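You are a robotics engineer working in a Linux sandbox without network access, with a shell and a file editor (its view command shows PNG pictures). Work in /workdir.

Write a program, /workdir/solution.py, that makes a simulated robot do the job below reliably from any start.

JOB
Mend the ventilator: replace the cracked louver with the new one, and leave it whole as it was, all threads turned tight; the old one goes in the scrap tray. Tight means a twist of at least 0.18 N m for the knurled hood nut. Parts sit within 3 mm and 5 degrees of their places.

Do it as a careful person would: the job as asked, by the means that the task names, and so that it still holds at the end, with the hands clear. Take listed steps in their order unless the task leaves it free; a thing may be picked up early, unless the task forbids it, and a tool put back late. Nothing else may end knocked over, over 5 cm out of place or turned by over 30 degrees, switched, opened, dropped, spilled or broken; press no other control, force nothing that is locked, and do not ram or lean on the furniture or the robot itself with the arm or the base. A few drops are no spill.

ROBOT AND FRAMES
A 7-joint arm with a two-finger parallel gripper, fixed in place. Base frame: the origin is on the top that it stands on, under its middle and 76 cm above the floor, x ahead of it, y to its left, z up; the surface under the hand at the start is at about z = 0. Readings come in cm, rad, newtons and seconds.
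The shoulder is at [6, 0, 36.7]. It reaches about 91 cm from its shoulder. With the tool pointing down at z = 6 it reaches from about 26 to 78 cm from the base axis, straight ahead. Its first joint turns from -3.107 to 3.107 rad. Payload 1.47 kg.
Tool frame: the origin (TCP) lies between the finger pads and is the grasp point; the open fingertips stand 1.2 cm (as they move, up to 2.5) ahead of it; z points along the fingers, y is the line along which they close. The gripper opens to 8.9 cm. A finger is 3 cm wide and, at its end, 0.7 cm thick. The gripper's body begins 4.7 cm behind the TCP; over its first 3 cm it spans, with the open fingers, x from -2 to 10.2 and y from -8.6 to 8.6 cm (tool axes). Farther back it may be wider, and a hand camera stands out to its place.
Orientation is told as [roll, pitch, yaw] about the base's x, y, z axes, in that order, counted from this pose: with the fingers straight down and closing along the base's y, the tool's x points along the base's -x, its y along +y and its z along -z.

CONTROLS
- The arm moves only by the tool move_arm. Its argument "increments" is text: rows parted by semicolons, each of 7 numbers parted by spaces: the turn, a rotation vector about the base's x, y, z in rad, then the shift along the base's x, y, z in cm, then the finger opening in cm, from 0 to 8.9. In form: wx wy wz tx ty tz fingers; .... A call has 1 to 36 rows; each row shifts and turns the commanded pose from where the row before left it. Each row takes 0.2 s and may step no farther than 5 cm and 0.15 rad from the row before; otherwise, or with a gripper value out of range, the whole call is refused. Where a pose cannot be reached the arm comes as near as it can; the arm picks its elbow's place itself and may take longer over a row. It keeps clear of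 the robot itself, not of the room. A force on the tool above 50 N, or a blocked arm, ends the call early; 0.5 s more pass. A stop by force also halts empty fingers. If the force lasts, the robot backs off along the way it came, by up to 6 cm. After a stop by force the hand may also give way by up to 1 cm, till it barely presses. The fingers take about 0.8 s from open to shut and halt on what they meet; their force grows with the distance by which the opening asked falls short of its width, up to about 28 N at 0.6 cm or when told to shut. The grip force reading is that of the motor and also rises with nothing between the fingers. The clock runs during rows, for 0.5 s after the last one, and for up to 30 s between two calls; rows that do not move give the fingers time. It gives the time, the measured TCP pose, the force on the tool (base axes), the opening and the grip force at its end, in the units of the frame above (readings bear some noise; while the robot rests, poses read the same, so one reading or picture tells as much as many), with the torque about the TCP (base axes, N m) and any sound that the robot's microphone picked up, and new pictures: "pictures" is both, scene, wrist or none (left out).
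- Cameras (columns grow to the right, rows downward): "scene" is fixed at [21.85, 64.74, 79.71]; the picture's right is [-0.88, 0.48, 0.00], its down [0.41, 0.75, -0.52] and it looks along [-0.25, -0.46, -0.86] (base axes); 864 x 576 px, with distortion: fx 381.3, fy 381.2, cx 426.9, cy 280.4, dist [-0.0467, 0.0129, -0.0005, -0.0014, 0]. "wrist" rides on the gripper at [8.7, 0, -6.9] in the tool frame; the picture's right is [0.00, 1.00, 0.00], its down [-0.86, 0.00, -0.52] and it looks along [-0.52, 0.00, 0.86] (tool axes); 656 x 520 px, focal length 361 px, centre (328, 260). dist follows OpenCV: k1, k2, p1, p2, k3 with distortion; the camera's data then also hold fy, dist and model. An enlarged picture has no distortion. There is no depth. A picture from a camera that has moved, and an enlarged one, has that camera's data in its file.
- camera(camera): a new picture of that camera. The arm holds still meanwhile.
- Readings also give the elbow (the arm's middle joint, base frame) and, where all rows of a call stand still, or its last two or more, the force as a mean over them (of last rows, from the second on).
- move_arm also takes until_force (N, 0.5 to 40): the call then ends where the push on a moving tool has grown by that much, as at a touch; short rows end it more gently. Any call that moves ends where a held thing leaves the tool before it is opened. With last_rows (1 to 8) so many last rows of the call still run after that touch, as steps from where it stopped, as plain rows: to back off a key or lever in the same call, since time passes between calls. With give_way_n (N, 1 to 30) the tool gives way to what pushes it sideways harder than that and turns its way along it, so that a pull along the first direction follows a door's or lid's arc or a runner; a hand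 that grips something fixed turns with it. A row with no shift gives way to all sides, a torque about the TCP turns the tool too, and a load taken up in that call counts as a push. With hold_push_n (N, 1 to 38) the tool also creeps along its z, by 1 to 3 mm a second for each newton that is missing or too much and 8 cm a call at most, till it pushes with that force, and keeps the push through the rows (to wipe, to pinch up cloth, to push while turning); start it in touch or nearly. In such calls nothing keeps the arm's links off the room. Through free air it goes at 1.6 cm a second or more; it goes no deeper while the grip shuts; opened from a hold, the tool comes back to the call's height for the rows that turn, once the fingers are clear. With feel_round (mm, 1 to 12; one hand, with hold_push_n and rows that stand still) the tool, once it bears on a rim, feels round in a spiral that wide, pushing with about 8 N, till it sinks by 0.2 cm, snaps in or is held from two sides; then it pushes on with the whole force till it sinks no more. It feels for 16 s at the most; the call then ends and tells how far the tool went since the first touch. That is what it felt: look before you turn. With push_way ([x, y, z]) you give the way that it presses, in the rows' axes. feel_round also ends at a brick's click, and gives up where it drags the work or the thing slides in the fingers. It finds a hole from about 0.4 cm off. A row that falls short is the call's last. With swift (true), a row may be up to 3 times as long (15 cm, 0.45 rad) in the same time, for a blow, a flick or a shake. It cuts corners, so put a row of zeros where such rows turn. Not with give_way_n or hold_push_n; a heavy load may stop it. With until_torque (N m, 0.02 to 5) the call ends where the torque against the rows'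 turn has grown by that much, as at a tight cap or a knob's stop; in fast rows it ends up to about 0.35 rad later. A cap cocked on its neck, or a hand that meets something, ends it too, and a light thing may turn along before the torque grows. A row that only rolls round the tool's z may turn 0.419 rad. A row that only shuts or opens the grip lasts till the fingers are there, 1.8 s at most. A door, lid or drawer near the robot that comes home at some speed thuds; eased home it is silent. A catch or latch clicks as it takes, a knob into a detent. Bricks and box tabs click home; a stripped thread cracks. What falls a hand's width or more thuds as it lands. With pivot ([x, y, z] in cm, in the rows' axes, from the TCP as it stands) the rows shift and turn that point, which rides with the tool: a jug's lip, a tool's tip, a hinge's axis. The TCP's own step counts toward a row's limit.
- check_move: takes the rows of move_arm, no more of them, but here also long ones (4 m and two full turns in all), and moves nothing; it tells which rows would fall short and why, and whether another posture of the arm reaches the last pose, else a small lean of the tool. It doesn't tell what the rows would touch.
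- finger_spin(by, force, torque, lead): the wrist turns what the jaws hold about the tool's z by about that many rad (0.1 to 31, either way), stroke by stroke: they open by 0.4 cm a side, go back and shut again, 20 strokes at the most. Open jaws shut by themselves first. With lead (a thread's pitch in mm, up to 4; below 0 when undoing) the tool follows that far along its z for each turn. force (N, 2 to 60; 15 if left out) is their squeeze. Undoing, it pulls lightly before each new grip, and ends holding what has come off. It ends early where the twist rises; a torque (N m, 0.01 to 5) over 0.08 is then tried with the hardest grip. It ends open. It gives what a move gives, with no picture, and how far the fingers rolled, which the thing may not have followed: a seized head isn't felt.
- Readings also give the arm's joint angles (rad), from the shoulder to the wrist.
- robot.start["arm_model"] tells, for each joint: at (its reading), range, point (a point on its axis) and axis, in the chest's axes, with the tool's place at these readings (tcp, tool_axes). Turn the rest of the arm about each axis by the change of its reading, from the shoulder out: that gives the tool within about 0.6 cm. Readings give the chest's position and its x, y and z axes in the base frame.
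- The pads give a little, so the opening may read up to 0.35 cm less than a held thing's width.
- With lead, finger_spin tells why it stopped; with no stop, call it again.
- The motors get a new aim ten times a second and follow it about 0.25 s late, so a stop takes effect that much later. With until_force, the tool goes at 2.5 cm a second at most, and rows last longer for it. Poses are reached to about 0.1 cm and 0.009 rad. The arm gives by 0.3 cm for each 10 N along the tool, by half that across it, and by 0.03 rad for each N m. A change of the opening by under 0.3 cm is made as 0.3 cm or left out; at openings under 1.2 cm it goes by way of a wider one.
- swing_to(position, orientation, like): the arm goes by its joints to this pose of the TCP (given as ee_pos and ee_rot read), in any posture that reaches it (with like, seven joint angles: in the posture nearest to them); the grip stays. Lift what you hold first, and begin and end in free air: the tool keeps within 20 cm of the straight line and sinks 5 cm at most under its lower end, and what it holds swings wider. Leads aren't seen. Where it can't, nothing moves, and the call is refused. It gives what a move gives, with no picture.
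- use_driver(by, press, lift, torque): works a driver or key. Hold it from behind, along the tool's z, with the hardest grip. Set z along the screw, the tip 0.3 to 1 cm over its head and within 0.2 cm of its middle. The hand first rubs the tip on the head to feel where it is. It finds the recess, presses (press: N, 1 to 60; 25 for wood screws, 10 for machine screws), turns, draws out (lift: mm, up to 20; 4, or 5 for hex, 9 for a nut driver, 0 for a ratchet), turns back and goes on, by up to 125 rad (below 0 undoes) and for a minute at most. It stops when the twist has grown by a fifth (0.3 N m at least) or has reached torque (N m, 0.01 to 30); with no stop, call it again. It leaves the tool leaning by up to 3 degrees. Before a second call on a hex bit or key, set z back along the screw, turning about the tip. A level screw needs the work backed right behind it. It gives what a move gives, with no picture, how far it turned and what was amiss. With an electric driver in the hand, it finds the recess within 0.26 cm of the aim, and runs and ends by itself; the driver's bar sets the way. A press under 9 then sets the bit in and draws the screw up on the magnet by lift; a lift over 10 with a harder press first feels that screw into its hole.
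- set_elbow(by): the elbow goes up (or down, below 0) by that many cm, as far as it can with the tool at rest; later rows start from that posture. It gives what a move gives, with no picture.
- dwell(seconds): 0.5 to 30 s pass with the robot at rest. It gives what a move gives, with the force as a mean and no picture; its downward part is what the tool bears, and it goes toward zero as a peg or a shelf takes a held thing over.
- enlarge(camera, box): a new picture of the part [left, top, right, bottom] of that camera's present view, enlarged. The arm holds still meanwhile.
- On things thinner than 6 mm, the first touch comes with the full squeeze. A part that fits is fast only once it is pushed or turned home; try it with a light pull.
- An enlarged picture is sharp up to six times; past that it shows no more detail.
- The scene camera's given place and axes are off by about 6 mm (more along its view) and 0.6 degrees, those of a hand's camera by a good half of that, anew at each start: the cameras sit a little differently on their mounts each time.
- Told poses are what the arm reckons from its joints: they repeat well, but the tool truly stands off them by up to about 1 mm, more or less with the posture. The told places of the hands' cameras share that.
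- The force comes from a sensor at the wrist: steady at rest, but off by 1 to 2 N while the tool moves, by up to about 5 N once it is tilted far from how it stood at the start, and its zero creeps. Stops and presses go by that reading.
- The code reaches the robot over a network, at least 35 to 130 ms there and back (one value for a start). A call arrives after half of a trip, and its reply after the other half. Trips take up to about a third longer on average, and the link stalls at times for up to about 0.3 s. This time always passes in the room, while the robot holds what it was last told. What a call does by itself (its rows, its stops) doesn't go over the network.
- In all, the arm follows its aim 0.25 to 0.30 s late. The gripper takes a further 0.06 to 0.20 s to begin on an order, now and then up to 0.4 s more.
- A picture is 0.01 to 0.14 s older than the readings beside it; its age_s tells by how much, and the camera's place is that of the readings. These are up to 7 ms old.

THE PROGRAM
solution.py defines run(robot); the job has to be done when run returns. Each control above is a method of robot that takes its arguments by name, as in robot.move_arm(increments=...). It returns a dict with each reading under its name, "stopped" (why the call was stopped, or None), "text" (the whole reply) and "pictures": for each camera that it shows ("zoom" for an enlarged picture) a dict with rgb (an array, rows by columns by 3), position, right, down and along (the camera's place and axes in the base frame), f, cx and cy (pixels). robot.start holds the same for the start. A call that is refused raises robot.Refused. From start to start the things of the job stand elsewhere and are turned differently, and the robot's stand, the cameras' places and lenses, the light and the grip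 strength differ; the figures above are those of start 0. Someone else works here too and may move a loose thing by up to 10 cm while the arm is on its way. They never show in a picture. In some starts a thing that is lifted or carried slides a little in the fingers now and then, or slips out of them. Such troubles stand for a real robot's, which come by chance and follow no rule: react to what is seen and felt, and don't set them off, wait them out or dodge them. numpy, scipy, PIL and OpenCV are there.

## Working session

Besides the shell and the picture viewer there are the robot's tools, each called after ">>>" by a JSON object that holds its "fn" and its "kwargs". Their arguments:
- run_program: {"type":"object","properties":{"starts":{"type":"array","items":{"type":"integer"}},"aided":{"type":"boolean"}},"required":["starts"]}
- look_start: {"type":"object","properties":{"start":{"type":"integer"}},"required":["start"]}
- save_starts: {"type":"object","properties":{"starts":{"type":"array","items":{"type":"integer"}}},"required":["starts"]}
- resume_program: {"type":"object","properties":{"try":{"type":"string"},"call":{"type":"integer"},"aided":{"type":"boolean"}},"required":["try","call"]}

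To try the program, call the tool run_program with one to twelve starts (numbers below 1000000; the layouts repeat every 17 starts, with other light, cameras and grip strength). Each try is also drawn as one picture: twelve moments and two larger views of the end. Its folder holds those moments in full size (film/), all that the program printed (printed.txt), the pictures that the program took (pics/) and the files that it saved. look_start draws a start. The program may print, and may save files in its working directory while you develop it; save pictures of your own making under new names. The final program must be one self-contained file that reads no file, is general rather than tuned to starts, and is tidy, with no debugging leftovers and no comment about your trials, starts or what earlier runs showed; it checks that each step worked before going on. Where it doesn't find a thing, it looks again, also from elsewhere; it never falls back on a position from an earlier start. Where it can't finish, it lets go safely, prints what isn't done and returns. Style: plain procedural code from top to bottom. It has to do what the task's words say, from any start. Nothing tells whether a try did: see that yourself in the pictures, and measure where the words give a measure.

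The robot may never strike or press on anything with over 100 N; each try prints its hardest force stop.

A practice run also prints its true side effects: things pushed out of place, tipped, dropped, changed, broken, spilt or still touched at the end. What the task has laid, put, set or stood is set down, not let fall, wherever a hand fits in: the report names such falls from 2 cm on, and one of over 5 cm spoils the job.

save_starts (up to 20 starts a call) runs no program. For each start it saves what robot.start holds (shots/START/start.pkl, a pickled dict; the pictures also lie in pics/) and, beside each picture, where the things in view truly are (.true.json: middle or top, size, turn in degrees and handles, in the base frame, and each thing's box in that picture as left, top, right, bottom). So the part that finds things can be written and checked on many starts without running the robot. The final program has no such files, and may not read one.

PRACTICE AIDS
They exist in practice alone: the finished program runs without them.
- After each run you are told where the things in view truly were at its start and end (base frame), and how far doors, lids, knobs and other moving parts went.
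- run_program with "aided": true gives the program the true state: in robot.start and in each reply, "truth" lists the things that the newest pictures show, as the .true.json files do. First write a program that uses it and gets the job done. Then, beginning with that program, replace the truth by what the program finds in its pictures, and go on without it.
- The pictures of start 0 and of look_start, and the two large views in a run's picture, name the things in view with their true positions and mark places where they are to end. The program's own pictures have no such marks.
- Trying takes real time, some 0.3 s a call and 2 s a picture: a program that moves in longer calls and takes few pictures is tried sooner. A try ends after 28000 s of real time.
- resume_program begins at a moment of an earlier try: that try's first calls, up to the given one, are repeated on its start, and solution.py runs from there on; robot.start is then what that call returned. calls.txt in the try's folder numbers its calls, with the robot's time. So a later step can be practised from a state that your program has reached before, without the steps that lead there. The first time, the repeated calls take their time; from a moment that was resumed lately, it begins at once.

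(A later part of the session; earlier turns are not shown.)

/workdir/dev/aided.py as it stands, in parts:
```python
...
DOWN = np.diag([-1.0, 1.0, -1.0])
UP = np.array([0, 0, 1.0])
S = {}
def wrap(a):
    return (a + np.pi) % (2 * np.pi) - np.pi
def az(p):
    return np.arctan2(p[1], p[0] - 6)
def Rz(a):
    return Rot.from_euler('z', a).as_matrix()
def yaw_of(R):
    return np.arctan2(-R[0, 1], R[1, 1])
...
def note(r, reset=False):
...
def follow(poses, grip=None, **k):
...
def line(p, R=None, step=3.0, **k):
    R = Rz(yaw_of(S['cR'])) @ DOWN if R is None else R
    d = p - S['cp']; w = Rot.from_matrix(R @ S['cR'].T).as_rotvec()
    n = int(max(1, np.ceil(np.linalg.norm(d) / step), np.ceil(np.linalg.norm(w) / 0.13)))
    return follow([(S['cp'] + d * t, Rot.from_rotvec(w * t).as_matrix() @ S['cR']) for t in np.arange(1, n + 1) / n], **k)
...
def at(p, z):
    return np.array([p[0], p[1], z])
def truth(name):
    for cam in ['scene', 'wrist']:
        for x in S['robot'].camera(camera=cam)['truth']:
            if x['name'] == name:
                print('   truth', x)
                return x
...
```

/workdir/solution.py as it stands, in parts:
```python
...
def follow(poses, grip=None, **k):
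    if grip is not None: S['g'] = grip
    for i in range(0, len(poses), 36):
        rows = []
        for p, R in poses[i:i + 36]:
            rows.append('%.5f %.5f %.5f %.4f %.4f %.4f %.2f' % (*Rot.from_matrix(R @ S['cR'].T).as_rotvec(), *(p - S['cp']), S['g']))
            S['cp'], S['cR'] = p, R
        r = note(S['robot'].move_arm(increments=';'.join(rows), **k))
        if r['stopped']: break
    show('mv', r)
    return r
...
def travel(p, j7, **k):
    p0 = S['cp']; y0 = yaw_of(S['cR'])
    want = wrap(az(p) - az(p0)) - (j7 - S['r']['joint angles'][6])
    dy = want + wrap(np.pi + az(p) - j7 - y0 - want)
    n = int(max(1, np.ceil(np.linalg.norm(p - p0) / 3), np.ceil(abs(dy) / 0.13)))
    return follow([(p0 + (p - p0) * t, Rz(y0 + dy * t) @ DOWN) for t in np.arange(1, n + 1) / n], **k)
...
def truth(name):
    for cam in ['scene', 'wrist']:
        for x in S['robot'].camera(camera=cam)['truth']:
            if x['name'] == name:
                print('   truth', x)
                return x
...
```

>>> {"fn": "run_program", "kwargs": {"starts": [0,3], "aided": true}}

```text
start 0: the program ran to its end; ended at 524 s after 109 calls; force stops 0; side effects: none; picture: runs/006_start0/film.png
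truly, at the start (base frame, cm): cover pole middle [54.7, 26.6, 9.9], turned -140.0 degrees; louver middle [36.0, 36.2, 1.7], turned -143.0 degrees; rain hood middle [54.7, 26.6, 16.9], turned -140.0 degrees; knurled hood nut middle [54.7, 26.6, 19.7], turned -140.0 degrees; scrap tray top [58.3, 45.6, 0.4], turned -135.0 degrees
truly, at the end (base frame, cm): cover pole middle [54.7, 26.5, 9.9], turned -151.0 degrees; louver middle [41.5, 34.1, 1.7], turned 76.0 degrees; rain hood middle [54.7, 26.6, 14.1], turned -156.0 degrees; knurled hood nut middle [54.7, 26.5, 19.7], turned 32.0 degrees; cracked louver middle [58.5, 45.6, 2.1], turned -89.0 degrees; scrap tray top [58.3, 45.6, 0.4], turned -135.0 degrees; scrap tray middle [58.3, 45.6, 1.4], turned -135.0 degrees; blue canvas swatch middle [74.0, 5.4, 1.5], turned 135.0 degrees; teal canvas swatch middle [80.0, 11.5, 1.5], turned 135.0 degrees; swatch rest middle [77.1, 8.5, 0.7], turned 135.0 degrees; grey canvas swatch middle [68.0, -0.6, 1.5], turned 135.0 degrees; yellow canvas swatch middle [86.1, 17.5, 1.5], turned 135.0 degrees
0.003, 0.004, 1.033] F [-0.7, 0.2, 1.9] T [-0.14, 0.04, -0.1] op 6.01 0.0  []
mv 340.1 [42.49, 14.89, 2.69] [-0.004, 0.004, 1.031] F [-0.2, -0.3, -0.2] T [0.03, -0.03, 0.0] op 3.28 28.0  []
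mv 342.9 [42.55, 14.91, 24.0] [0.0, -0.002, 1.031] F [0.0, -0.1, 0.0] T [0.0, 0.0, -0.01] op 3.28 28.2  []
mv 347.8 [54.77, 26.73, 23.9] [0.0, -0.003, -2.644] F [-0.2, -0.4, -0.3] T [0.05, -0.03, 0.0] op 3.28 28.1  []
   truth {'name': 'knurled hood nut', 'centre': [54.8, 26.7, 22.4], 'size': [3.4, 3.4, 2.4], 'yaw': 44.0, 'tilt': 0, 'foot_top_z': [21.2, 23.6]}
   truth {'name': 'cover pole', 'centre': [54.7, 26.6, 9.9], 'size': [14.0, 14.0, 19.7], 'yaw': -140.0, 'tilt': 0, 'foot_top_z': [0.0, 19.7]}
in hand knurled hood nut [ 0.03 -0.03 -1.5 ]
mv 349.1 [54.59, 26.73, 22.95] [0.0, -0.003, -2.637] F [-0.1, -0.2, -0.3] T [0.03, -0.01, 0.01] op 3.28 27.7  []
mv 350.9 [54.71, 26.64, 21.92] [0.0, -0.002, -2.637] F [0.2, -0.9, 0.1] T [0.05, 0.02, 0.0] op 3.28 27.6 stopped in row 6: the force on the tool changed by as much a []
   truth {'name': 'knurled hood nut', 'centre': [54.7, 26.6, 20.4], 'size': [3.4, 3.4, 2.4], 'yaw': 44.0, 'tilt': 0, 'foot_top_z': [19.2, 21.6]}
spin 402.1 [54.64, 26.61, 21.69] [0.007, 0.017, -2.684] F [0.4, -0.2, -0.1] T [0.03, 0.06, 0.01] op 4.87 0.1  ['fingers rolled: 12.601', 'strokes: 6']
   truth {'name': 'knurled hood nut', 'centre': [54.7, 26.6, 20.2], 'size': [3.4, 3.4, 2.4], 'yaw': 41.0, 'tilt': 0, 'foot_top_z': [19.0, 21.3]}
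mv 403.1 [54.66, 26.61, 21.7] [-0.003, 0.0, -2.684] F [0.3, -0.4, 0.0] T [0.07, 0.05, 0.01] op 4.87 0.2  []
spin 454.8 [54.69, 26.61, 21.47] [-0.007, 0.011, -2.716] F [0.1, -0.1, -0.4] T [0.01, -0.01, 0.0] op 4.87 0.1  ['fingers rolled: 12.601', 'strokes: 6']
   truth {'name': 'knurled hood nut', 'centre': [54.7, 26.6, 19.9], 'size': [3.4, 3.4, 2.4], 'yaw': 40.0, 'tilt': 0, 'foot_top_z': [18.7, 21.1]}
mv 455.8 [54.69, 26.61, 21.46] [-0.002, 0.003, -2.716] F [0.1, -0.3, -0.3] T [0.04, 0.01, 0.0] op 4.87 0.0  []
spin 522.8 [54.7, 26.57, 21.22] [-0.002, 0.01, -2.803] F [0.5, -0.5, -0.5] T [0.07, 0.06, 0.0] op 4.87 0.1 the twist at the wrist rose to the torque asked for ['fingers rolled: 12.217', 'strokes: 8', 'stopped: the twist at the wrist rose to the torque asked for']
   truth {'name': 'knurled hood nut', 'centre': [54.7, 26.5, 19.7], 'size': [3.4, 3.4, 2.4], 'yaw': 32.0, 'tilt': 0, 'foot_top_z': [18.5, 20.8]}
mv 524.4 [54.67, 26.58, 31.92] [-0.001, -0.002, -2.803] F [0.1, -0.6, -0.3] T [0.09, 0.03, 0.0] op 6.01 0.2  []

start 3: the program ran to its end; ended at 553 s after 109 calls; force stops 0; side effects: none; picture: runs/006_start3/film.png
truly, at the start (base frame, cm): cover pole middle [45.0, 25.2, 9.9], turned -126.0 degrees; louver middle [25.8, 17.6, 1.7], turned -16.0 degrees; rain hood middle [45.0, 25.2, 16.9], turned -126.0 degrees; knurled hood nut middle [45.0, 25.2, 19.7], turned -126.0 degrees; cracked louver middle [45.0, 25.2, 14.2], turned -126.0 degrees; scrap tray top [61.9, 35.0, 0.4], turned -135.0 degrees
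truly, at the end (base frame, cm): cover pole middle [44.9, 25.8, 9.9], turned 103.0 degrees; louver middle [44.9, 25.8, 14.2], turned 65.0 degrees; rain hood middle [44.8, 25.8, 16.9], turned 99.0 degrees; knurled hood nut middle [44.9, 25.8, 19.7], turned -99.0 degrees; cracked louver middle [62.0, 34.8, 2.1], turned -129.0 degrees; scrap tray top [61.9, 34.9, 0.4], turned -135.0 degrees; scrap tray middle [61.9, 34.9, 1.4], turned -135.0 degrees
uth {'name': 'knurled hood nut', 'centre': [44.9, 25.1, 22.4], 'size': [3.4, 3.4, 2.4], 'yaw': 47.0, 'tilt': 0, 'foot_top_z': [21.2, 23.6]}
   truth {'name': 'cover pole', 'centre': [45.0, 25.2, 9.9], 'size': [14.0, 14.0, 19.7], 'yaw': -126.0, 'tilt': 0, 'foot_top_z': [0.0, 19.7]}
in hand knurled hood nut [ 0.   -0.17 -1.54]
mv 368.2 [45.01, 25.35, 22.96] [0.0, 0.002, -2.576] F [-0.5, -0.3, 0.4] T [0.05, -0.07, 0.0] op 3.29 27.4  []
mv 370.0 [45.03, 25.35, 21.98] [0.004, 0.002, -2.578] F [2.6, -0.7, 0.3] T [-0.02, -0.05, 0.01] op 3.29 28.0 stopped in row 5: the force on the tool changed by as much a []
   truth {'name': 'knurled hood nut', 'centre': [45.0, 25.2, 20.4], 'size': [3.4, 3.4, 2.4], 'yaw': 47.0, 'tilt': 0, 'foot_top_z': [19.2, 21.6]}
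spin 412.0 [44.77, 25.45, 21.67] [-0.014, -0.011, 0.527] F [-0.1, -0.5, 0.6] T [0.07, 0.0, 0.0] op 4.88 0.0  ['fingers rolled: 12.601', 'strokes: 5']
   truth {'name': 'knurled hood nut', 'centre': [44.8, 25.5, 20.2], 'size': [3.4, 3.4, 2.4], 'yaw': 45.0, 'tilt': 0, 'foot_top_z': [19.0, 21.3]}
mv 413.0 [45.03, 25.25, 21.69] [-0.002, 0.002, 0.527] F [-0.2, -0.4, 0.7] T [0.06, -0.02, -0.01] op 4.88 0.1  []
spin 464.7 [44.69, 25.74, 21.31] [0.002, 0.003, 0.489] F [-0.2, -0.5, 0.5] T [0.08, -0.02, -0.01] op 4.96 0.0  ['fingers rolled: 12.601', 'strokes: 5']
   truth {'name': 'knurled hood nut', 'centre': [44.8, 25.8, 19.9], 'size': [3.4, 3.4, 2.4], 'yaw': 44.0, 'tilt': 0, 'foot_top_z': [18.7, 21.1]}
mv 465.8 [45.0, 25.21, 21.3] [0.002, 0.003, 0.489] F [-0.3, -0.3, 0.5] T [0.03, -0.05, 0.0] op 4.96 0.0  []
spin 515.8 [44.58, 25.98, 21.02] [-0.019, -0.002, 0.457] F [-0.2, -0.6, 0.7] T [0.08, -0.03, -0.01] op 4.88 0.1  ['fingers rolled: 12.601', 'strokes: 5']
   truth {'name': 'knurled hood nut', 'centre': [44.7, 26.0, 19.7], 'size': [3.4, 3.4, 2.4], 'yaw': 41.0, 'tilt': 0, 'foot_top_z': [18.5, 20.8]}
mv 516.8 [45.0, 25.24, 21.01] [0.005, 0.0, 0.459] F [-0.4, 0.5, 0.5] T [0.07, -0.04, -0.02] op 4.88 0.6  []
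spin 551.6 [44.56, 25.82, 20.98] [-0.002, -0.001, -3.021] F [-0.1, -0.4, 0.7] T [0.05, -0.02, 0.0] op 4.88 0.1 the twist at the wrist rose to the torque asked for ['fingers rolled: 3.368', 'strokes: 4', 'stopped: the twist at the wrist rose to the torque asked for']
   truth {'name': 'knurled hood nut', 'centre': [44.9, 25.8, 19.7], 'size': [3.4, 3.4, 2.4], 'yaw': -99.0, 'tilt': 0, 'foot_top_z': [18.5, 20.8]}
mv 553.2 [44.98, 25.16, 31.99] [-0.002, 0.001, -3.021] F [-0.2, -0.4, 0.7] T [0.06, -0.02, 0.0] op 5.97 0.0  []
```

```bash
cd /workdir/runs; for s in 0 3; do echo == $s; sed -e "s/'size': [^]]*], //" -e "s/, 'foot_top_z.*//" -e "s/{'name': //" 006_start$s/printed.txt | cut -c1-175 | grep -E "spin|MOVED|LOST|in hand|stopped|'louver|cover pole|F \[[^]]*[2-9]\.[0-9]" | head -40; done
```

```text
== 0
   truth 'cover pole', 'centre': [54.7, 26.6, 9.9], 'yaw': -140.0, 'tilt': 0
   truth 'louver', 'centre': [36.0, 36.2, 1.7], 'yaw': -143.0, 'tilt': 0
   truth 'cover pole', 'centre': [54.7, 26.6, 9.9], 'yaw': -140.0, 'tilt': 0
   truth 'cover pole', 'centre': [54.7, 26.6, 9.9], 'yaw': -140.0, 'tilt': 0
spin 77.8 [54.67, 26.69, 21.63] [-0.003, 0.007, 0.522] F [-0.2, -0.2, 0.0] T [0.04, -0.03, 0.01] op 5.0 0.0  ['fingers rolled: -12.601', 'strokes: 5']
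spin 140.9 [54.62, 26.67, 21.86] [-0.007, 0.009, 0.553] F [-0.1, -0.3, -0.2] T [0.05, -0.02, 0.01] op 5.0 0.1  ['fingers rolled: -12.601', 'strokes: 5']
spin 200.8 [54.66, 26.71, 22.61] [-0.009, 0.007, 0.586] F [-0.2, -0.4, -0.5] T [0.06, -0.03, -0.01] op 3.28 28.1 it has come off its thread and is still held ['fingers rolled:
mv 216.0 [42.5, 14.83, 3.25] [-0.003, 0.007, 1.03] F [-0.2, 0.0, -0.2] T [-0.02, -0.03, -0.01] op 3.28 28.0 stopped in row 4: the force on the tool changed by as much a []
mv 237.6 [52.85, 9.81, 5.28] [0.007, 0.0, 1.465] F [-0.2, -0.2, -0.5] T [0.02, -0.04, 0.0] op 3.13 28.3 stopped in row 7: the arm was blocked; the commanded pose is []
mv 239.9 [54.25, 10.13, 5.45] [-0.035, -0.007, 1.469] F [0.0, -0.1, -0.3] T [0.02, -0.02, 0.01] op 3.13 28.0 stopped in row 8: the arm was blocked (forearm on something  []
mv 262.0 [58.44, 45.59, 3.9] [-0.002, 0.0, -1.759] F [0.2, -0.2, 0.5] T [0.02, -0.04, 0.0] op 5.27 27.9 stopped in row 8: the force on the tool changed by as much a []
   truth 'louver', 'centre': [37.8, 27.7, 1.7], 'yaw': -144.0, 'tilt': 0
MOVED louver [36.  36.2  1.7] [37.8 27.7  1.7]
mv 289.7 [54.46, 26.73, 24.77] [-0.009, -0.005, -2.636] F [-4.5, 1.5, 1.7] T [0.1, 0.13, -0.01] op 5.21 26.6  []
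   truth 'louver', 'centre': [54.4, 26.7, 21.3], 'yaw': 74.0, 'tilt': 0
   truth 'cover pole', 'centre': [56.1, 26.1, 10.7], 'yaw': -140.0, 'tilt': 8
in hand louver [-0.06 -0.03 -3.47]
mv 290.9 [55.98, 26.23, 23.73] [-0.007, -0.005, -2.637] F [-4.2, 1.6, 2.1] T [0.07, 0.12, -0.01] op 5.21 27.1  []
mv 294.2 [55.68, 26.57, 20.55] [-0.011, -0.009, -2.642] F [-4.4, 1.0, 0.0] T [0.09, 0.25, -0.04] op 5.21 27.2 stopped in row 13: the force on the tool changed by as much  []
   truth 'louver', 'centre': [55.7, 26.5, 17.1], 'yaw': 74.0, 'tilt': 1
MOVED rain hood [52.79340704  9.70725294  9.9       ] [54.6 10.2  1.6]
   truth 'cover pole', 'centre': [54.7, 26.6, 9.9], 'yaw': -140.0, 'tilt': 0
in hand rain hood [ 0.04 -0.08 -2.68]
mv 324.8 [54.68, 26.61, 18.45] [0.004, 0.0, -2.665] F [2.0, 1.9, 0.5] T [0.06, -0.03, 0.0] op 3.19 27.9  []
   truth 'cover pole', 'centre': [54.7, 26.6, 9.9], 'yaw': -140.0, 'tilt': 0
in hand knurled hood nut [ 0.03 -0.03 -1.5 ]
mv 350.9 [54.71, 26.64, 21.92] [0.0, -0.002, -2.637] F [0.2, -0.9, 0.1] T [0.05, 0.02, 0.0] op 3.28 27.6 stopped in row 6: the force on the tool changed by as much a []
spin 402.1 [54.64, 26.61, 21.69] [0.007, 0.017, -2.684] F [0.4, -0.2, -0.1] T [0.03, 0.06, 0.01] op 4.87 0.1  ['fingers rolled: 12.601', 'strokes: 6']
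spin 454.8 [54.69, 26.61, 21.47] [-0.007, 0.011, -2.716] F [0.1, -0.1, -0.4] T [0.01, -0.01, 0.0] op 4.87 0.1  ['fingers rolled: 12.601', 'strokes: 6']
spin 522.8 [54.7, 26.57, 21.22] [-0.002, 0.01, -2.803] F [0.5, -0.5, -0.5] T [0.07, 0.06, 0.0] op 4.87 0.1 the twist at the wrist rose to the torque asked for ['fingers rolled
== 3
   truth 'cover pole', 'centre': [45.0, 25.2, 9.9], 'yaw': -126.0, 'tilt': 0
   truth 'louver', 'centre': [25.8, 17.6, 1.7], 'yaw': -16.0, 'tilt': 0
   truth 'cover pole', 'centre': [45.0, 25.2, 9.9], 'yaw': -126.0, 'tilt': 0
   truth 'cover pole', 'centre': [45.0, 25.2, 9.9], 'yaw': -126.0, 'tilt': 0
spin 89.0 [45.03, 25.3, 21.59] [-0.018, 0.012, -2.545] F [0.0, -0.2, 0.5] T [0.04, -0.01, 0.0] op 5.04 0.1  ['fingers rolled: -12.601', 'strokes: 6']
spin 153.7 [45.01, 25.31, 21.85] [-0.009, 0.004, -2.51] F [-0.4, -0.2, 0.5] T [0.03, -0.06, 0.0] op 5.0 0.1  ['fingers rolled: -12.601', 'strokes: 6']
spin 206.3 [45.01, 25.36, 22.28] [-0.016, 0.002, 0.674] F [-0.1, -0.2, 0.3] T [0.05, 0.0, 0.0] op 4.92 0.2  ['fingers rolled: -12.601', 'strokes: 5']
spin 239.1 [44.93, 25.35, 22.89] [-0.005, -0.007, 0.847] F [-0.3, -0.3, 0.3] T [0.05, -0.04, -0.01] op 3.29 27.5 it has come off its thread and is still held ['fingers rolled:
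mv 253.3 [51.47, 9.53, 3.17] [0.0, -0.002, 1.962] F [-0.5, -0.2, 0.7] T [0.04, -0.04, -0.01] op 3.29 27.0 stopped in row 4: the force on the tool changed by as much a []
mv 274.0 [36.42, 39.81, 4.36] [0.0, 0.003, -1.042] F [-0.2, -0.3, 1.0] T [0.07, -0.04, 0.0] op 3.12 26.6 stopped in row 7: the force on the tool changed by as much a []
mv 294.1 [61.96, 35.0, 3.96] [0.004, 0.002, -2.616] F [-0.3, -0.4, 1.1] T [0.07, -0.01, 0.01] op 5.32 27.2 stopped in row 8: the force on the tool changed by as much a []
   truth 'louver', 'centre': [25.8, 17.6, 1.7], 'yaw': -16.0, 'tilt': 0
   truth 'louver', 'centre': [45.1, 25.0, 22.8], 'yaw': -163.0, 'tilt': 0
   truth 'cover pole', 'centre': [45.0, 25.2, 9.9], 'yaw': -126.0, 'tilt': 0
in hand louver [-0.05 -0.09 -1.92]
mv 323.8 [45.06, 25.25, 16.13] [0.0, -0.001, -2.567] F [-1.7, 0.3, 1.2] T [0.04, -0.08, 0.01] op 5.24 26.6 stopped in row 27: the force on the tool changed by as much  []
   truth 'louver', 'centre': [45.1, 25.1, 14.2], 'yaw': -163.0, 'tilt': 0
   truth 'cover pole', 'centre': [45.0, 25.2, 9.9], 'yaw': -126.0, 'tilt': 0
in hand rain hood [ 0.19  0.05 -2.73]
mv 348.1 [44.88, 25.12, 19.57] [-0.002, 0.0, -2.566] F [-0.9, -0.5, 1.1] T [0.07, -0.07, -0.01] op 3.12 28.3 stopped in row 19: the force on the tool changed by as much  []
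   truth 'cover pole', 'centre': [45.0, 25.2, 9.9], 'yaw': -126.0, 'tilt': 0
in hand knurled hood nut [ 0.   -0.17 -1.54]
mv 370.0 [45.03, 25.35, 21.98] [0.004, 0.002, -2.578] F [2.6, -0.7, 0.3] T [-0.02, -0.05, 0.01] op 3.29 28.0 stopped in row 5: the force on the tool changed by as much a []
spin 412.0 [44.77, 25.45, 21.67] [-0.014, -0.011, 0.527] F [-0.1, -0.5, 0.6] T [0.07, 0.0, 0.0] op 4.88 0.0  ['fingers rolled: 12.601', 'strokes: 5']
spin 464.7 [44.69, 25.74, 21.31] [0.002, 0.003, 0.489] F [-0.2, -0.5, 0.5] T [0.08, -0.02, -0.01] op 4.96 0.0  ['fingers rolled: 12.601', 'strokes: 5']
spin 515.8 [44.58, 25.98, 21.02] [-0.019, -0.002, 0.457] F [-0.2, -0.6, 0.7] T [0.08, -0.03, -0.01] op 4.88 0.1  ['fingers rolled: 12.601', 'strokes: 5']
spin 551.6 [44.56, 25.82, 20.98] [-0.002, -0.001, -3.021] F [-0.1, -0.4, 0.7] T [0.05, -0.02, 0.0] op 4.88 0.1 the twist at the wrist rose to the torque asked for ['fingers ro
```

```bash
cd /workdir; grep -n -B3 finger_spin runs/006_start3/calls.txt | sed -n '14,24p'; sed '/^def run(robot)/,$d' dev/aided.py > dev/aided_lib.py; cat dev/aided_lib.py > solution.py; cat >> solution.py <<'EOF'
def turn(a, dz, per=0.4, **k):
    n = int(np.ceil(abs(a) / per)); p, R = S['cp'], S['cR']
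    return follow([(p + UP * dz * t, Rz(a * t) @ R) for t in np.arange(1, n + 1) / n], **k)
def regrip(c, z, yaw):
    p, R = S['cp'], S['cR']; y0 = yaw_of(R)
    a = wrap(yaw - y0)
    if a < -0.3: a += 2 * np.pi
    follow([(p, R)], grip=4.8)
    n = int(np.ceil(abs(a) / 0.4)) + 1
    follow([(at(c, z), Rz(y0) @ DOWN)] + [(at(c, z), Rz(y0 + a * t) @ DOWN) for t in np.arange(1, n + 1) / n])
    follow([(S['cp'], S['cR'])] * 3, grip=0)
def run(robot):
    S['robot'] = robot; S['g'] = 0
    note(robot.start, True)
    c = np.array([45.0, 25.2, 0]); y0 = np.pi + az(c) + 1.5
    turn(-1.5, -0.1, until_torque=0.1)
    z = 22.0
    for i in range(14):
        regrip(c, z, y0)
        r = turn(-3.0, -0.06 - 0.1, per=0.4 if i < 9 else 0.15, until_torque=0.08)
        z -= 0.06
        if i % 4 == 3: truth('knurled hood nut'); truth('cover pole')
        if r['stopped']: break
    truth('knurled hood nut'); truth('cover pole')
    regrip(c, 21.4, y0)
    for i in range(16):
        turn(-0.03, 0)
    truth('knurled hood nut'); truth('cover pole')
    line(S['cp'] - UP * 0.3)
    for i in range(8):
        turn(-0.03, 0)
    truth('knurled hood nut'); truth('cover pole')
    regrip(c, 21.4, y0)
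    for i in range(14):
        turn(0.03, 0)
    truth('knurled hood nut'); truth('cover pole')
EOF
```

```text
97-97 370.1 s camera
98:98 412.0 s finger_spin
99-99 412.1 s camera
100-100 413.0 s move_arm
101:101 464.7 s finger_spin
102-102 464.9 s camera
103-103 465.8 s move_arm
104:104 515.8 s finger_spin
105-105 515.9 s camera
106-106 516.8 s move_arm
107:107 551.6 s finger_spin
```

>>> {"fn": "resume_program", "kwargs": {"try": "006_start3", "call": 97, "aided": true}}

```text
start 3: the program ran to its end; ended at 549 s after 112 calls; force stops 0; side effects: wj hood nut is still touched; picture: runs/007_start3/film.png
truly, at the start (base frame, cm): cover pole middle [45.0, 25.2, 9.9], turned -126.0 degrees; louver middle [25.8, 17.6, 1.7], turned -16.0 degrees; rain hood middle [45.0, 25.2, 16.9], turned -126.0 degrees; knurled hood nut middle [45.0, 25.2, 19.7], turned -126.0 degrees; cracked louver middle [45.0, 25.2, 14.2], turned -126.0 degrees; scrap tray top [61.9, 35.0, 0.4], turned -135.0 degrees
truly, at the end (base frame, cm): cover pole middle [45.2, 24.4, 9.9], turned -134.0 degrees; louver middle [45.2, 24.5, 14.2], turned -172.0 degrees; rain hood middle [45.2, 24.5, 16.9], turned -138.0 degrees; knurled hood nut middle [45.2, 24.5, 19.7], turned 89.0 degrees; cracked louver middle [62.0, 34.8, 2.1], turned -129.0 degrees; scrap tray top [61.9, 34.9, 0.4], turned -135.0 degrees; scrap tray middle [61.9, 34.9, 1.4], turned -135.0 degrees; cover pole leaflet middle [32.5, -16.7, 13.3], turned -141.0 degrees
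: 'knurled hood nut', 'centre': [45.0, 24.5, 19.7], 'size': [3.4, 3.4, 2.4], 'yaw': 65.0, 'tilt': 0, 'foot_top_z': [18.5, 20.9]}
   truth {'name': 'cover pole', 'centre': [45.0, 24.5, 9.9], 'size': [14.0, 14.0, 19.7], 'yaw': -135.0, 'tilt': 0, 'foot_top_z': [0.0, 19.7]}
mv 533.6 [45.1, 25.13, 21.24] [-0.003, 0.002, -1.787] F [-0.4, -0.5, 0.6] T [0.07, -0.06, 0.0] op 4.81 0.0  []
mv 535.1 [44.82, 25.25, 21.21] [-0.005, 0.001, -1.068] F [-0.2, -0.3, 0.7] T [0.03, -0.02, -0.01] op 4.81 0.1  []
mv 536.7 [44.65, 25.14, 21.14] [-0.009, 0.002, -1.068] F [-3.9, -2.4, 1.7] T [0.08, -0.02, -0.03] op 3.36 27.9  []
mv 537.6 [44.63, 25.13, 21.14] [-0.009, 0.002, -1.042] F [-3.6, -1.9, 0.8] T [0.1, -0.13, -0.06] op 3.36 27.5  []
mv 538.5 [44.67, 25.14, 21.16] [-0.012, 0.002, -1.011] F [-4.6, -1.9, 1.5] T [0.1, -0.08, -0.06] op 3.36 28.1  []
mv 539.3 [44.69, 25.15, 21.18] [-0.014, 0.005, -0.983] F [-4.7, -3.1, 1.9] T [0.07, -0.02, -0.06] op 3.36 27.7  []
mv 540.1 [44.65, 25.13, 21.17] [-0.012, 0.002, -0.953] F [-4.9, -3.2, 1.8] T [0.12, 0.09, -0.05] op 3.36 28.0  []
mv 541.0 [44.62, 25.09, 21.16] [-0.012, 0.003, -0.916] F [-5.3, -3.4, 1.5] T [-0.05, 0.15, -0.07] op 3.36 27.4  []
mv 541.8 [44.66, 25.09, 21.15] [-0.012, 0.002, -0.892] F [-5.3, -3.6, 1.9] T [-0.06, 0.18, -0.07] op 3.36 27.9  []
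mv 542.7 [44.66, 25.08, 21.16] [-0.014, 0.004, -0.862] F [-5.5, -3.6, 1.9] T [-0.05, 0.15, -0.08] op 3.36 28.5  []
mv 543.5 [44.65, 25.06, 21.16] [-0.014, 0.004, -0.835] F [-5.3, -3.7, 2.0] T [-0.05, 0.17, -0.06] op 3.36 27.9  []
mv 544.4 [44.63, 25.04, 21.16] [-0.014, 0.003, -0.8] F [-5.2, -3.7, 1.9] T [-0.06, 0.19, -0.07] op 3.36 28.5  []
mv 545.2 [44.67, 25.06, 21.17] [-0.016, 0.002, -0.773] F [-5.3, -4.5, 2.5] T [-0.12, 0.21, -0.07] op 3.36 28.0  []
mv 546.1 [44.66, 25.05, 21.18] [-0.016, 0.002, -0.74] F [-4.9, -4.7, 3.6] T [-0.07, 0.06, -0.07] op 3.36 27.4  []
mv 547.0 [44.69, 25.07, 21.19] [-0.019, 0.003, -0.71] F [-5.0, -4.9, 3.8] T [-0.02, 0.18, -0.04] op 3.36 27.5  []
mv 548.0 [44.72, 25.02, 21.23] [-0.021, 0.004, -0.68] F [-5.4, -4.9, 4.6] T [-0.21, 0.15, -0.08] op 3.36 27.8  []
mv 548.8 [44.64, 24.97, 21.18] [-0.016, 0.004, -0.656] F [-5.5, -5.0, 4.0] T [-0.23, 0.17, -0.08] op 3.36 28.2  []
   truth {'name': 'knurled hood nut', 'centre': [45.2, 24.5, 19.7], 'size': [3.4, 3.4, 2.4], 'yaw': 89.0, 'tilt': 0, 'foot_top_z': [18.5, 20.9]}
   truth {'name': 'cover pole', 'centre': [45.2, 24.4, 9.9], 'size': [14.0, 14.0, 19.7], 'yaw': -134.0, 'tilt': 0, 'foot_top_z': [0.0, 19.8]}
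```

```bash
cd /workdir/runs; sed -e "s/'size': [^]]*], //" -e "s/, 'foot_top_z.*//" -e "s/{'name': //" -e "s/ \[\]$//" 007_start3/printed.txt | cut -c1-150 | grep -v "op 4\.[5-9]"
```

```text
mv 371.6 [45.01, 25.22, 21.93] [0.0, 0.003, 2.21] F [0.1, -4.8, 2.3] T [-0.12, 0.08, 0.04] op 3.29 27.6 
mv 377.6 [44.95, 25.34, 22.04] [-0.002, -0.003, -1.065] F [-0.2, -0.3, 1.0] T [0.05, -0.04, 0.01] op 3.36 28.0 
mv 380.6 [44.98, 25.24, 21.94] [-0.002, 0.002, 2.215] F [0.5, -3.6, 3.2] T [0.03, -0.05, 0.03] op 3.36 27.6 
mv 386.0 [45.0, 25.26, 21.93] [-0.002, -0.004, -1.063] F [-0.2, -0.4, 0.9] T [0.03, -0.01, -0.01] op 3.4 27.0 
mv 389.5 [44.92, 25.27, 21.84] [-0.002, -0.003, 2.215] F [-3.8, -0.8, 3.3] T [0.08, 0.01, 0.01] op 3.4 27.5 
mv 395.7 [45.04, 25.18, 21.84] [-0.002, -0.005, -1.066] F [-0.4, -0.4, 1.0] T [0.04, 0.0, -0.03] op 3.36 28.0 
mv 399.1 [44.93, 25.45, 21.76] [-0.001, -0.007, 2.215] F [-3.2, 3.1, 2.8] T [0.03, 0.01, 0.02] op 3.36 28.2 
mv 405.1 [45.15, 25.17, 21.75] [0.002, 0.006, -1.063] F [2.4, 1.2, 0.6] T [0.02, -0.02, 0.0] op 3.29 27.8 
mv 408.9 [45.0, 25.41, 21.74] [0.0, 0.0, 2.213] F [-2.3, 4.0, 3.0] T [0.12, -0.01, 0.03] op 3.29 27.9 
   truth 'knurled hood nut', 'centre': [45.2, 25.1, 20.2], 'yaw': -8.0, 'tilt': 1
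   truth 'cover pole', 'centre': [45.2, 25.2, 9.9], 'yaw': -127.0, 'tilt': 1
mv 415.8 [45.22, 25.02, 21.81] [0.003, 0.005, -1.066] F [3.9, 1.2, 0.6] T [0.03, -0.03, 0.0] op 3.36 27.7 
mv 418.4 [45.03, 25.34, 21.82] [-0.005, -0.007, 2.22] F [-2.4, 5.9, 6.4] T [0.23, 0.08, 0.03] op 3.36 28.2 
mv 424.9 [45.21, 24.92, 21.66] [0.003, 0.005, -1.07] F [3.7, 1.5, 0.5] T [0.08, -0.01, -0.02] op 3.4 27.9 
mv 428.8 [45.04, 25.25, 21.69] [-0.005, -0.003, 2.216] F [-2.1, 6.2, 6.2] T [0.26, 0.01, 0.02] op 3.4 28.2 
mv 435.3 [45.2, 24.96, 21.57] [0.009, 0.004, -1.067] F [3.4, 2.3, 0.6] T [0.11, -0.03, -0.02] op 3.36 28.2 
mv 438.7 [45.03, 25.28, 21.57] [-0.005, -0.005, 2.222] F [-1.9, 5.9, 5.6] T [0.23, -0.03, 0.01] op 3.33 28.1 
mv 445.2 [45.16, 24.94, 21.54] [0.014, 0.004, -1.07] F [3.9, 1.9, 0.6] T [0.07, -0.12, -0.01] op 3.33 28.2 
mv 448.7 [44.99, 25.28, 21.51] [-0.006, -0.002, 2.216] F [-0.7, 6.2, 4.7] T [0.36, -0.06, 0.04] op 3.33 28.0 
   truth 'knurled hood nut', 'centre': [45.3, 24.9, 20.1], 'yaw': 25.0, 'tilt': 1
   truth 'cover pole', 'centre': [45.3, 25.1, 10.0], 'yaw': -128.0, 'tilt': 1
mv 455.5 [45.17, 24.89, 21.52] [0.012, 0.005, -1.075] F [3.6, 2.0, 1.1] T [0.1, -0.06, -0.03] op 3.36 28.2 
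mv 458.6 [45.03, 25.24, 21.5] [-0.005, 0.0, 2.218] F [-1.0, 5.9, 5.5] T [0.21, -0.03, 0.03] op 3.36 27.6 
mv 464.9 [45.14, 24.92, 21.45] [0.014, 0.005, -1.072] F [3.3, 1.9, 1.4] T [0.1, 0.02, -0.03] op 3.36 28.4 
mv 471.2 [45.07, 25.26, 21.34] [-0.005, -0.002, 2.224] F [0.4, 6.1, 5.2] T [0.2, -0.04, 0.03] op 3.36 27.9 
mv 477.5 [45.18, 24.96, 21.37] [0.009, 0.005, -1.07] F [4.0, 1.9, 2.2] T [-0.06, -0.02, 0.01] op 3.29 27.9 
mv 482.1 [45.15, 25.08, 21.2] [-0.002, 0.003, 2.218] F [3.2, 3.2, 2.5] T [-0.01, -0.11, 0.0] op 3.29 28.5 
mv 488.1 [45.04, 25.08, 21.26] [0.009, 0.003, -1.073] F [3.8, 1.5, 0.7] T [0.08, -0.05, 0.01] op 3.36 28.0 
mv 494.4 [45.18, 24.57, 21.21] [0.003, 0.003, 2.211] F [1.8, -7.7, 7.2] T [-0.11, -0.04, 0.02] op 3.36 27.7 
   truth 'knurled hood nut', 'centre': [45.1, 24.7, 19.8], 'yaw': 58.0, 'tilt': 1
   truth 'cover pole', 'centre': [45.2, 24.6, 9.9], 'yaw': -136.0, 'tilt': 1
mv 501.2 [44.65, 25.36, 21.1] [0.0, -0.003, -1.068] F [-2.6, -1.8, 1.6] T [0.06, 0.02, -0.01] op 3.29 27.5 
mv 502.9 [45.1, 25.49, 21.08] [0.003, -0.002, -1.562] F [2.4, 0.9, 0.7] T [-0.02, 0.11, 0.02] op 3.29 28.3 stopped in row 4: the torque grew by the am
   truth 'knurled hood nut', 'centre': [45.2, 24.4, 19.7], 'yaw': 107.0, 'tilt': 0
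   truth 'cover pole', 'centre': [45.2, 24.4, 9.9], 'yaw': -136.0, 'tilt': 0
mv 507.7 [44.8, 25.08, 21.4] [0.0, -0.001, -1.07] F [-2.8, -1.8, 1.3] T [0.03, 0.03, -0.01] op 3.33 28.1 
mv 508.6 [44.82, 25.08, 21.4] [0.0, 0.0, -1.096] F [-2.9, -2.1, 0.9] T [0.17, -0.13, 0.0] op 3.33 28.1 
mv 509.5 [44.83, 25.09, 21.4] [0.0, -0.002, -1.126] F [-2.6, -1.9, 0.6] T [0.09, -0.1, 0.0] op 3.33 28.0 
mv 510.3 [44.85, 25.1, 21.4] [0.0, -0.002, -1.157] F [-0.6, -2.7, 0.6] T [0.07, -0.06, 0.02] op 3.33 28.1 
mv 511.2 [44.85, 25.11, 21.39] [0.0, -0.002, -1.185] F [-0.3, -3.1, 0.8] T [0.09, -0.04, 0.0] op 3.33 27.4 
mv 512.0 [44.87, 25.13, 21.39] [0.002, -0.003, -1.216] F [-0.7, -3.6, 0.8] T [0.11, -0.05, -0.01] op 3.33 28.1 
mv 513.1 [44.89, 25.13, 21.39] [0.0, -0.002, -1.246] F [-1.8, -3.6, 0.6] T [0.11, -0.07, 0.02] op 3.33 28.3 
mv 513.9 [44.95, 25.13, 21.37] [0.002, -0.002, -1.278] F [-1.2, -3.8, 0.6] T [0.11, -0.14, 0.01] op 3.33 28.4 
mv 514.8 [44.96, 25.13, 21.37] [0.001, -0.002, -1.304] F [1.2, -1.6, 0.8] T [0.06, -0.1, 0.02] op 3.33 27.6 
mv 516.4 [44.94, 25.13, 21.38] [0.005, -0.002, -1.333] F [2.5, -0.4, -1.2] T [0.15, -0.16, 0.04] op 3.33 27.9 
mv 517.2 [44.97, 25.12, 21.37] [0.006, -0.002, -1.363] F [2.2, 0.1, -1.3] T [0.09, -0.03, 0.04] op 3.33 28.0 
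mv 518.1 [44.91, 25.15, 21.37] [0.005, 0.0, -1.399] F [2.0, 0.4, -2.4] T [0.07, -0.26, 0.04] op 3.33 27.6 
mv 518.9 [44.93, 25.15, 21.37] [0.007, -0.002, -1.426] F [1.5, -0.2, -1.6] T [0.09, -0.11, 0.02] op 3.33 28.1 
mv 519.8 [44.94, 25.15, 21.36] [0.007, -0.002, -1.455] F [0.6, -0.5, -1.2] T [0.0, -0.31, -0.01] op 3.33 28.0 
mv 520.7 [44.96, 25.15, 21.36] [0.007, -0.002, -1.484] F [-0.3, -0.3, -1.2] T [-0.03, -0.28, 0.02] op 3.33 28.7 
mv 521.5 [44.98, 25.15, 21.36] [0.007, -0.002, -1.515] F [-0.4, -0.4, -1.0] T [0.01, -0.27, 0.0] op 3.33 27.9 
mv 522.4 [44.97, 25.16, 21.36] [0.007, -0.002, -1.545] F [2.4, -0.2, -2.0] T [0.01, -0.25, 0.04] op 3.33 28.3 
   truth 'knurled hood nut', 'centre': [45.0, 24.5, 19.7], 'yaw': 79.0, 'tilt': 0
   truth 'cover pole', 'centre': [45.0, 24.5, 9.9], 'yaw': -135.0, 'tilt': 0
mv 523.6 [44.97, 25.16, 21.36] [0.007, -0.002, -1.545] F [-0.6, -2.5, 2.6] T [-0.03, -0.21, 0.01] op 3.33 27.7 
mv 524.4 [44.98, 25.16, 21.36] [0.007, -0.004, -1.576] F [1.4, -2.4, 3.0] T [-0.08, -0.31, 0.04] op 3.33 28.1 
mv 525.3 [45.0, 25.16, 21.36] [0.007, -0.003, -1.605] F [1.6, -2.8, 2.9] T [-0.03, -0.24, 0.03] op 3.33 27.9 
mv 526.1 [45.0, 25.18, 21.38] [0.007, -0.003, -1.634] F [2.0, -2.5, 2.8] T [-0.02, -0.23, 0.03] op 3.33 27.4 
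mv 527.0 [45.02, 25.18, 21.38] [0.007, 0.0, -1.669] F [1.7, -2.5, 3.1] T [-0.03, -0.27, 0.04] op 3.33 27.9 
mv 527.8 [45.04, 25.18, 21.38] [0.005, -0.002, -1.7] F [1.9, -2.4, 3.2] T [-0.03, -0.27, 0.04] op 3.33 28.2 
mv 528.7 [45.08, 25.15, 21.39] [0.005, -0.002, -1.726] F [2.0, -2.5, 3.1] T [-0.05, -0.28, 0.04] op 3.33 28.0 
mv 529.6 [45.09, 25.15, 21.4] [0.005, 0.002, -1.756] F [4.2, -2.5, 2.1] T [-0.02, -0.25, 0.05] op 3.33 28.3 
mv 530.4 [45.11, 25.14, 21.4] [0.005, 0.002, -1.787] F [4.3, -2.4, 2.0] T [-0.07, -0.26, 0.06] op 3.33 28.2 
   truth 'knurled hood nut', 'centre': [45.0, 24.5, 19.7], 'yaw': 65.0, 'tilt': 0
   truth 'cover pole', 'centre': [45.0, 24.5, 9.9], 'yaw': -135.0, 'tilt': 0
mv 536.7 [44.65, 25.14, 21.14] [-0.009, 0.002, -1.068] F [-3.9, -2.4, 1.7] T [0.08, -0.02, -0.03] op 3.36 27.9 
mv 537.6 [44.63, 25.13, 21.14] [-0.009, 0.002, -1.042] F [-3.6, -1.9, 0.8] T [0.1, -0.13, -0.06] op 3.36 27.5 
mv 538.5 [44.67, 25.14, 21.16] [-0.012, 0.002, -1.011] F [-4.6, -1.9, 1.5] T [0.1, -0.08, -0.06] op 3.36 28.1 
mv 539.3 [44.69, 25.15, 21.18] [-0.014, 0.005, -0.983] F [-4.7, -3.1, 1.9] T [0.07, -0.02, -0.06] op 3.36 27.7 
mv 540.1 [44.65, 25.13, 21.17] [-0.012, 0.002, -0.953] F [-4.9, -3.2, 1.8] T [0.12, 0.09, -0.05] op 3.36 28.0 
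mv 541.0 [44.62, 25.09, 21.16] [-0.012, 0.003, -0.916] F [-5.3, -3.4, 1.5] T [-0.05, 0.15, -0.07] op 3.36 27.4 
mv 541.8 [44.66, 25.09, 21.15] [-0.012, 0.002, -0.892] F [-5.3, -3.6, 1.9] T [-0.06, 0.18, -0.07] op 3.36 27.9 
mv 542.7 [44.66, 25.08, 21.16] [-0.014, 0.004, -0.862] F [-5.5, -3.6, 1.9] T [-0.05, 0.15, -0.08] op 3.36 28.5 
mv 543.5 [44.65, 25.06, 21.16] [-0.014, 0.004, -0.835] F [-5.3, -3.7, 2.0] T [-0.05, 0.17, -0.06] op 3.36 27.9 
mv 544.4 [44.63, 25.04, 21.16] [-0.014, 0.003, -0.8] F [-5.2, -3.7, 1.9] T [-0.06, 0.19, -0.07] op 3.36 28.5 
mv 545.2 [44.67, 25.06, 21.17] [-0.016, 0.002, -0.773] F [-5.3, -4.5, 2.5] T [-0.12, 0.21, -0.07] op 3.36 28.0 
mv 546.1 [44.66, 25.05, 21.18] [-0.016, 0.002, -0.74] F [-4.9, -4.7, 3.6] T [-0.07, 0.06, -0.07] op 3.36 27.4 
mv 547.0 [44.69, 25.07, 21.19] [-0.019, 0.003, -0.71] F [-5.0, -4.9, 3.8] T [-0.02, 0.18, -0.04] op 3.36 27.5 
mv 548.0 [44.72, 25.02, 21.23] [-0.021, 0.004, -0.68] F [-5.4, -4.9, 4.6] T [-0.21, 0.15, -0.08] op 3.36 27.8 
mv 548.8 [44.64, 24.97, 21.18] [-0.016, 0.004, -0.656] F [-5.5, -5.0, 4.0] T [-0.23, 0.17, -0.08] op 3.36 28.2 
   truth 'knurled hood nut', 'centre': [45.2, 24.5, 19.7], 'yaw': 89.0, 'tilt': 0
   truth 'cover pole', 'centre': [45.2, 24.4, 9.9], 'yaw': -134.0, 'tilt': 0
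```

```bash
cd /workdir; sed -i 's/S\[.cp.\] = S\[.cp.\] + 0.3 \* (p - S\[.cp.\])/pass/; /S\[.cR.\] = Rot.from_rotvec(0.3/d' dev/aided_lib.py; sed -i "s/^    show('mv', r)/    if S.get('v'): show('mv', r)/; s/^                print('   truth', x)/                if S.get('v'): print('   truth', x)/" dev/aided_lib.py; cat dev/aided_lib.py > solution.py; cat >> solution.py <<'EOF'
def run(robot):
    S['robot'] = robot; S['g'] = 8.9
    note(robot.start, True)
    c = np.array([x for x in robot.start['truth'] if x['name'] == 'cover pole'][0]['centre'])
    sg = np.sign(robot.start['joint angles'][6])
    errs = []
    for j, z in [(2.3, 37), (0.77, 37), (-0.77, 37), (-2.3, 37), (-1.57, 25), (1.57, 25)]:
        travel(at(c, z), j * sg)
        robot.camera(camera='wrist')
        errs.append(np.round(S['p'] - S['cp'], 2).tolist())
    robot.camera(camera='scene')
    print(errs)
EOF
```

```text
(no output)
```

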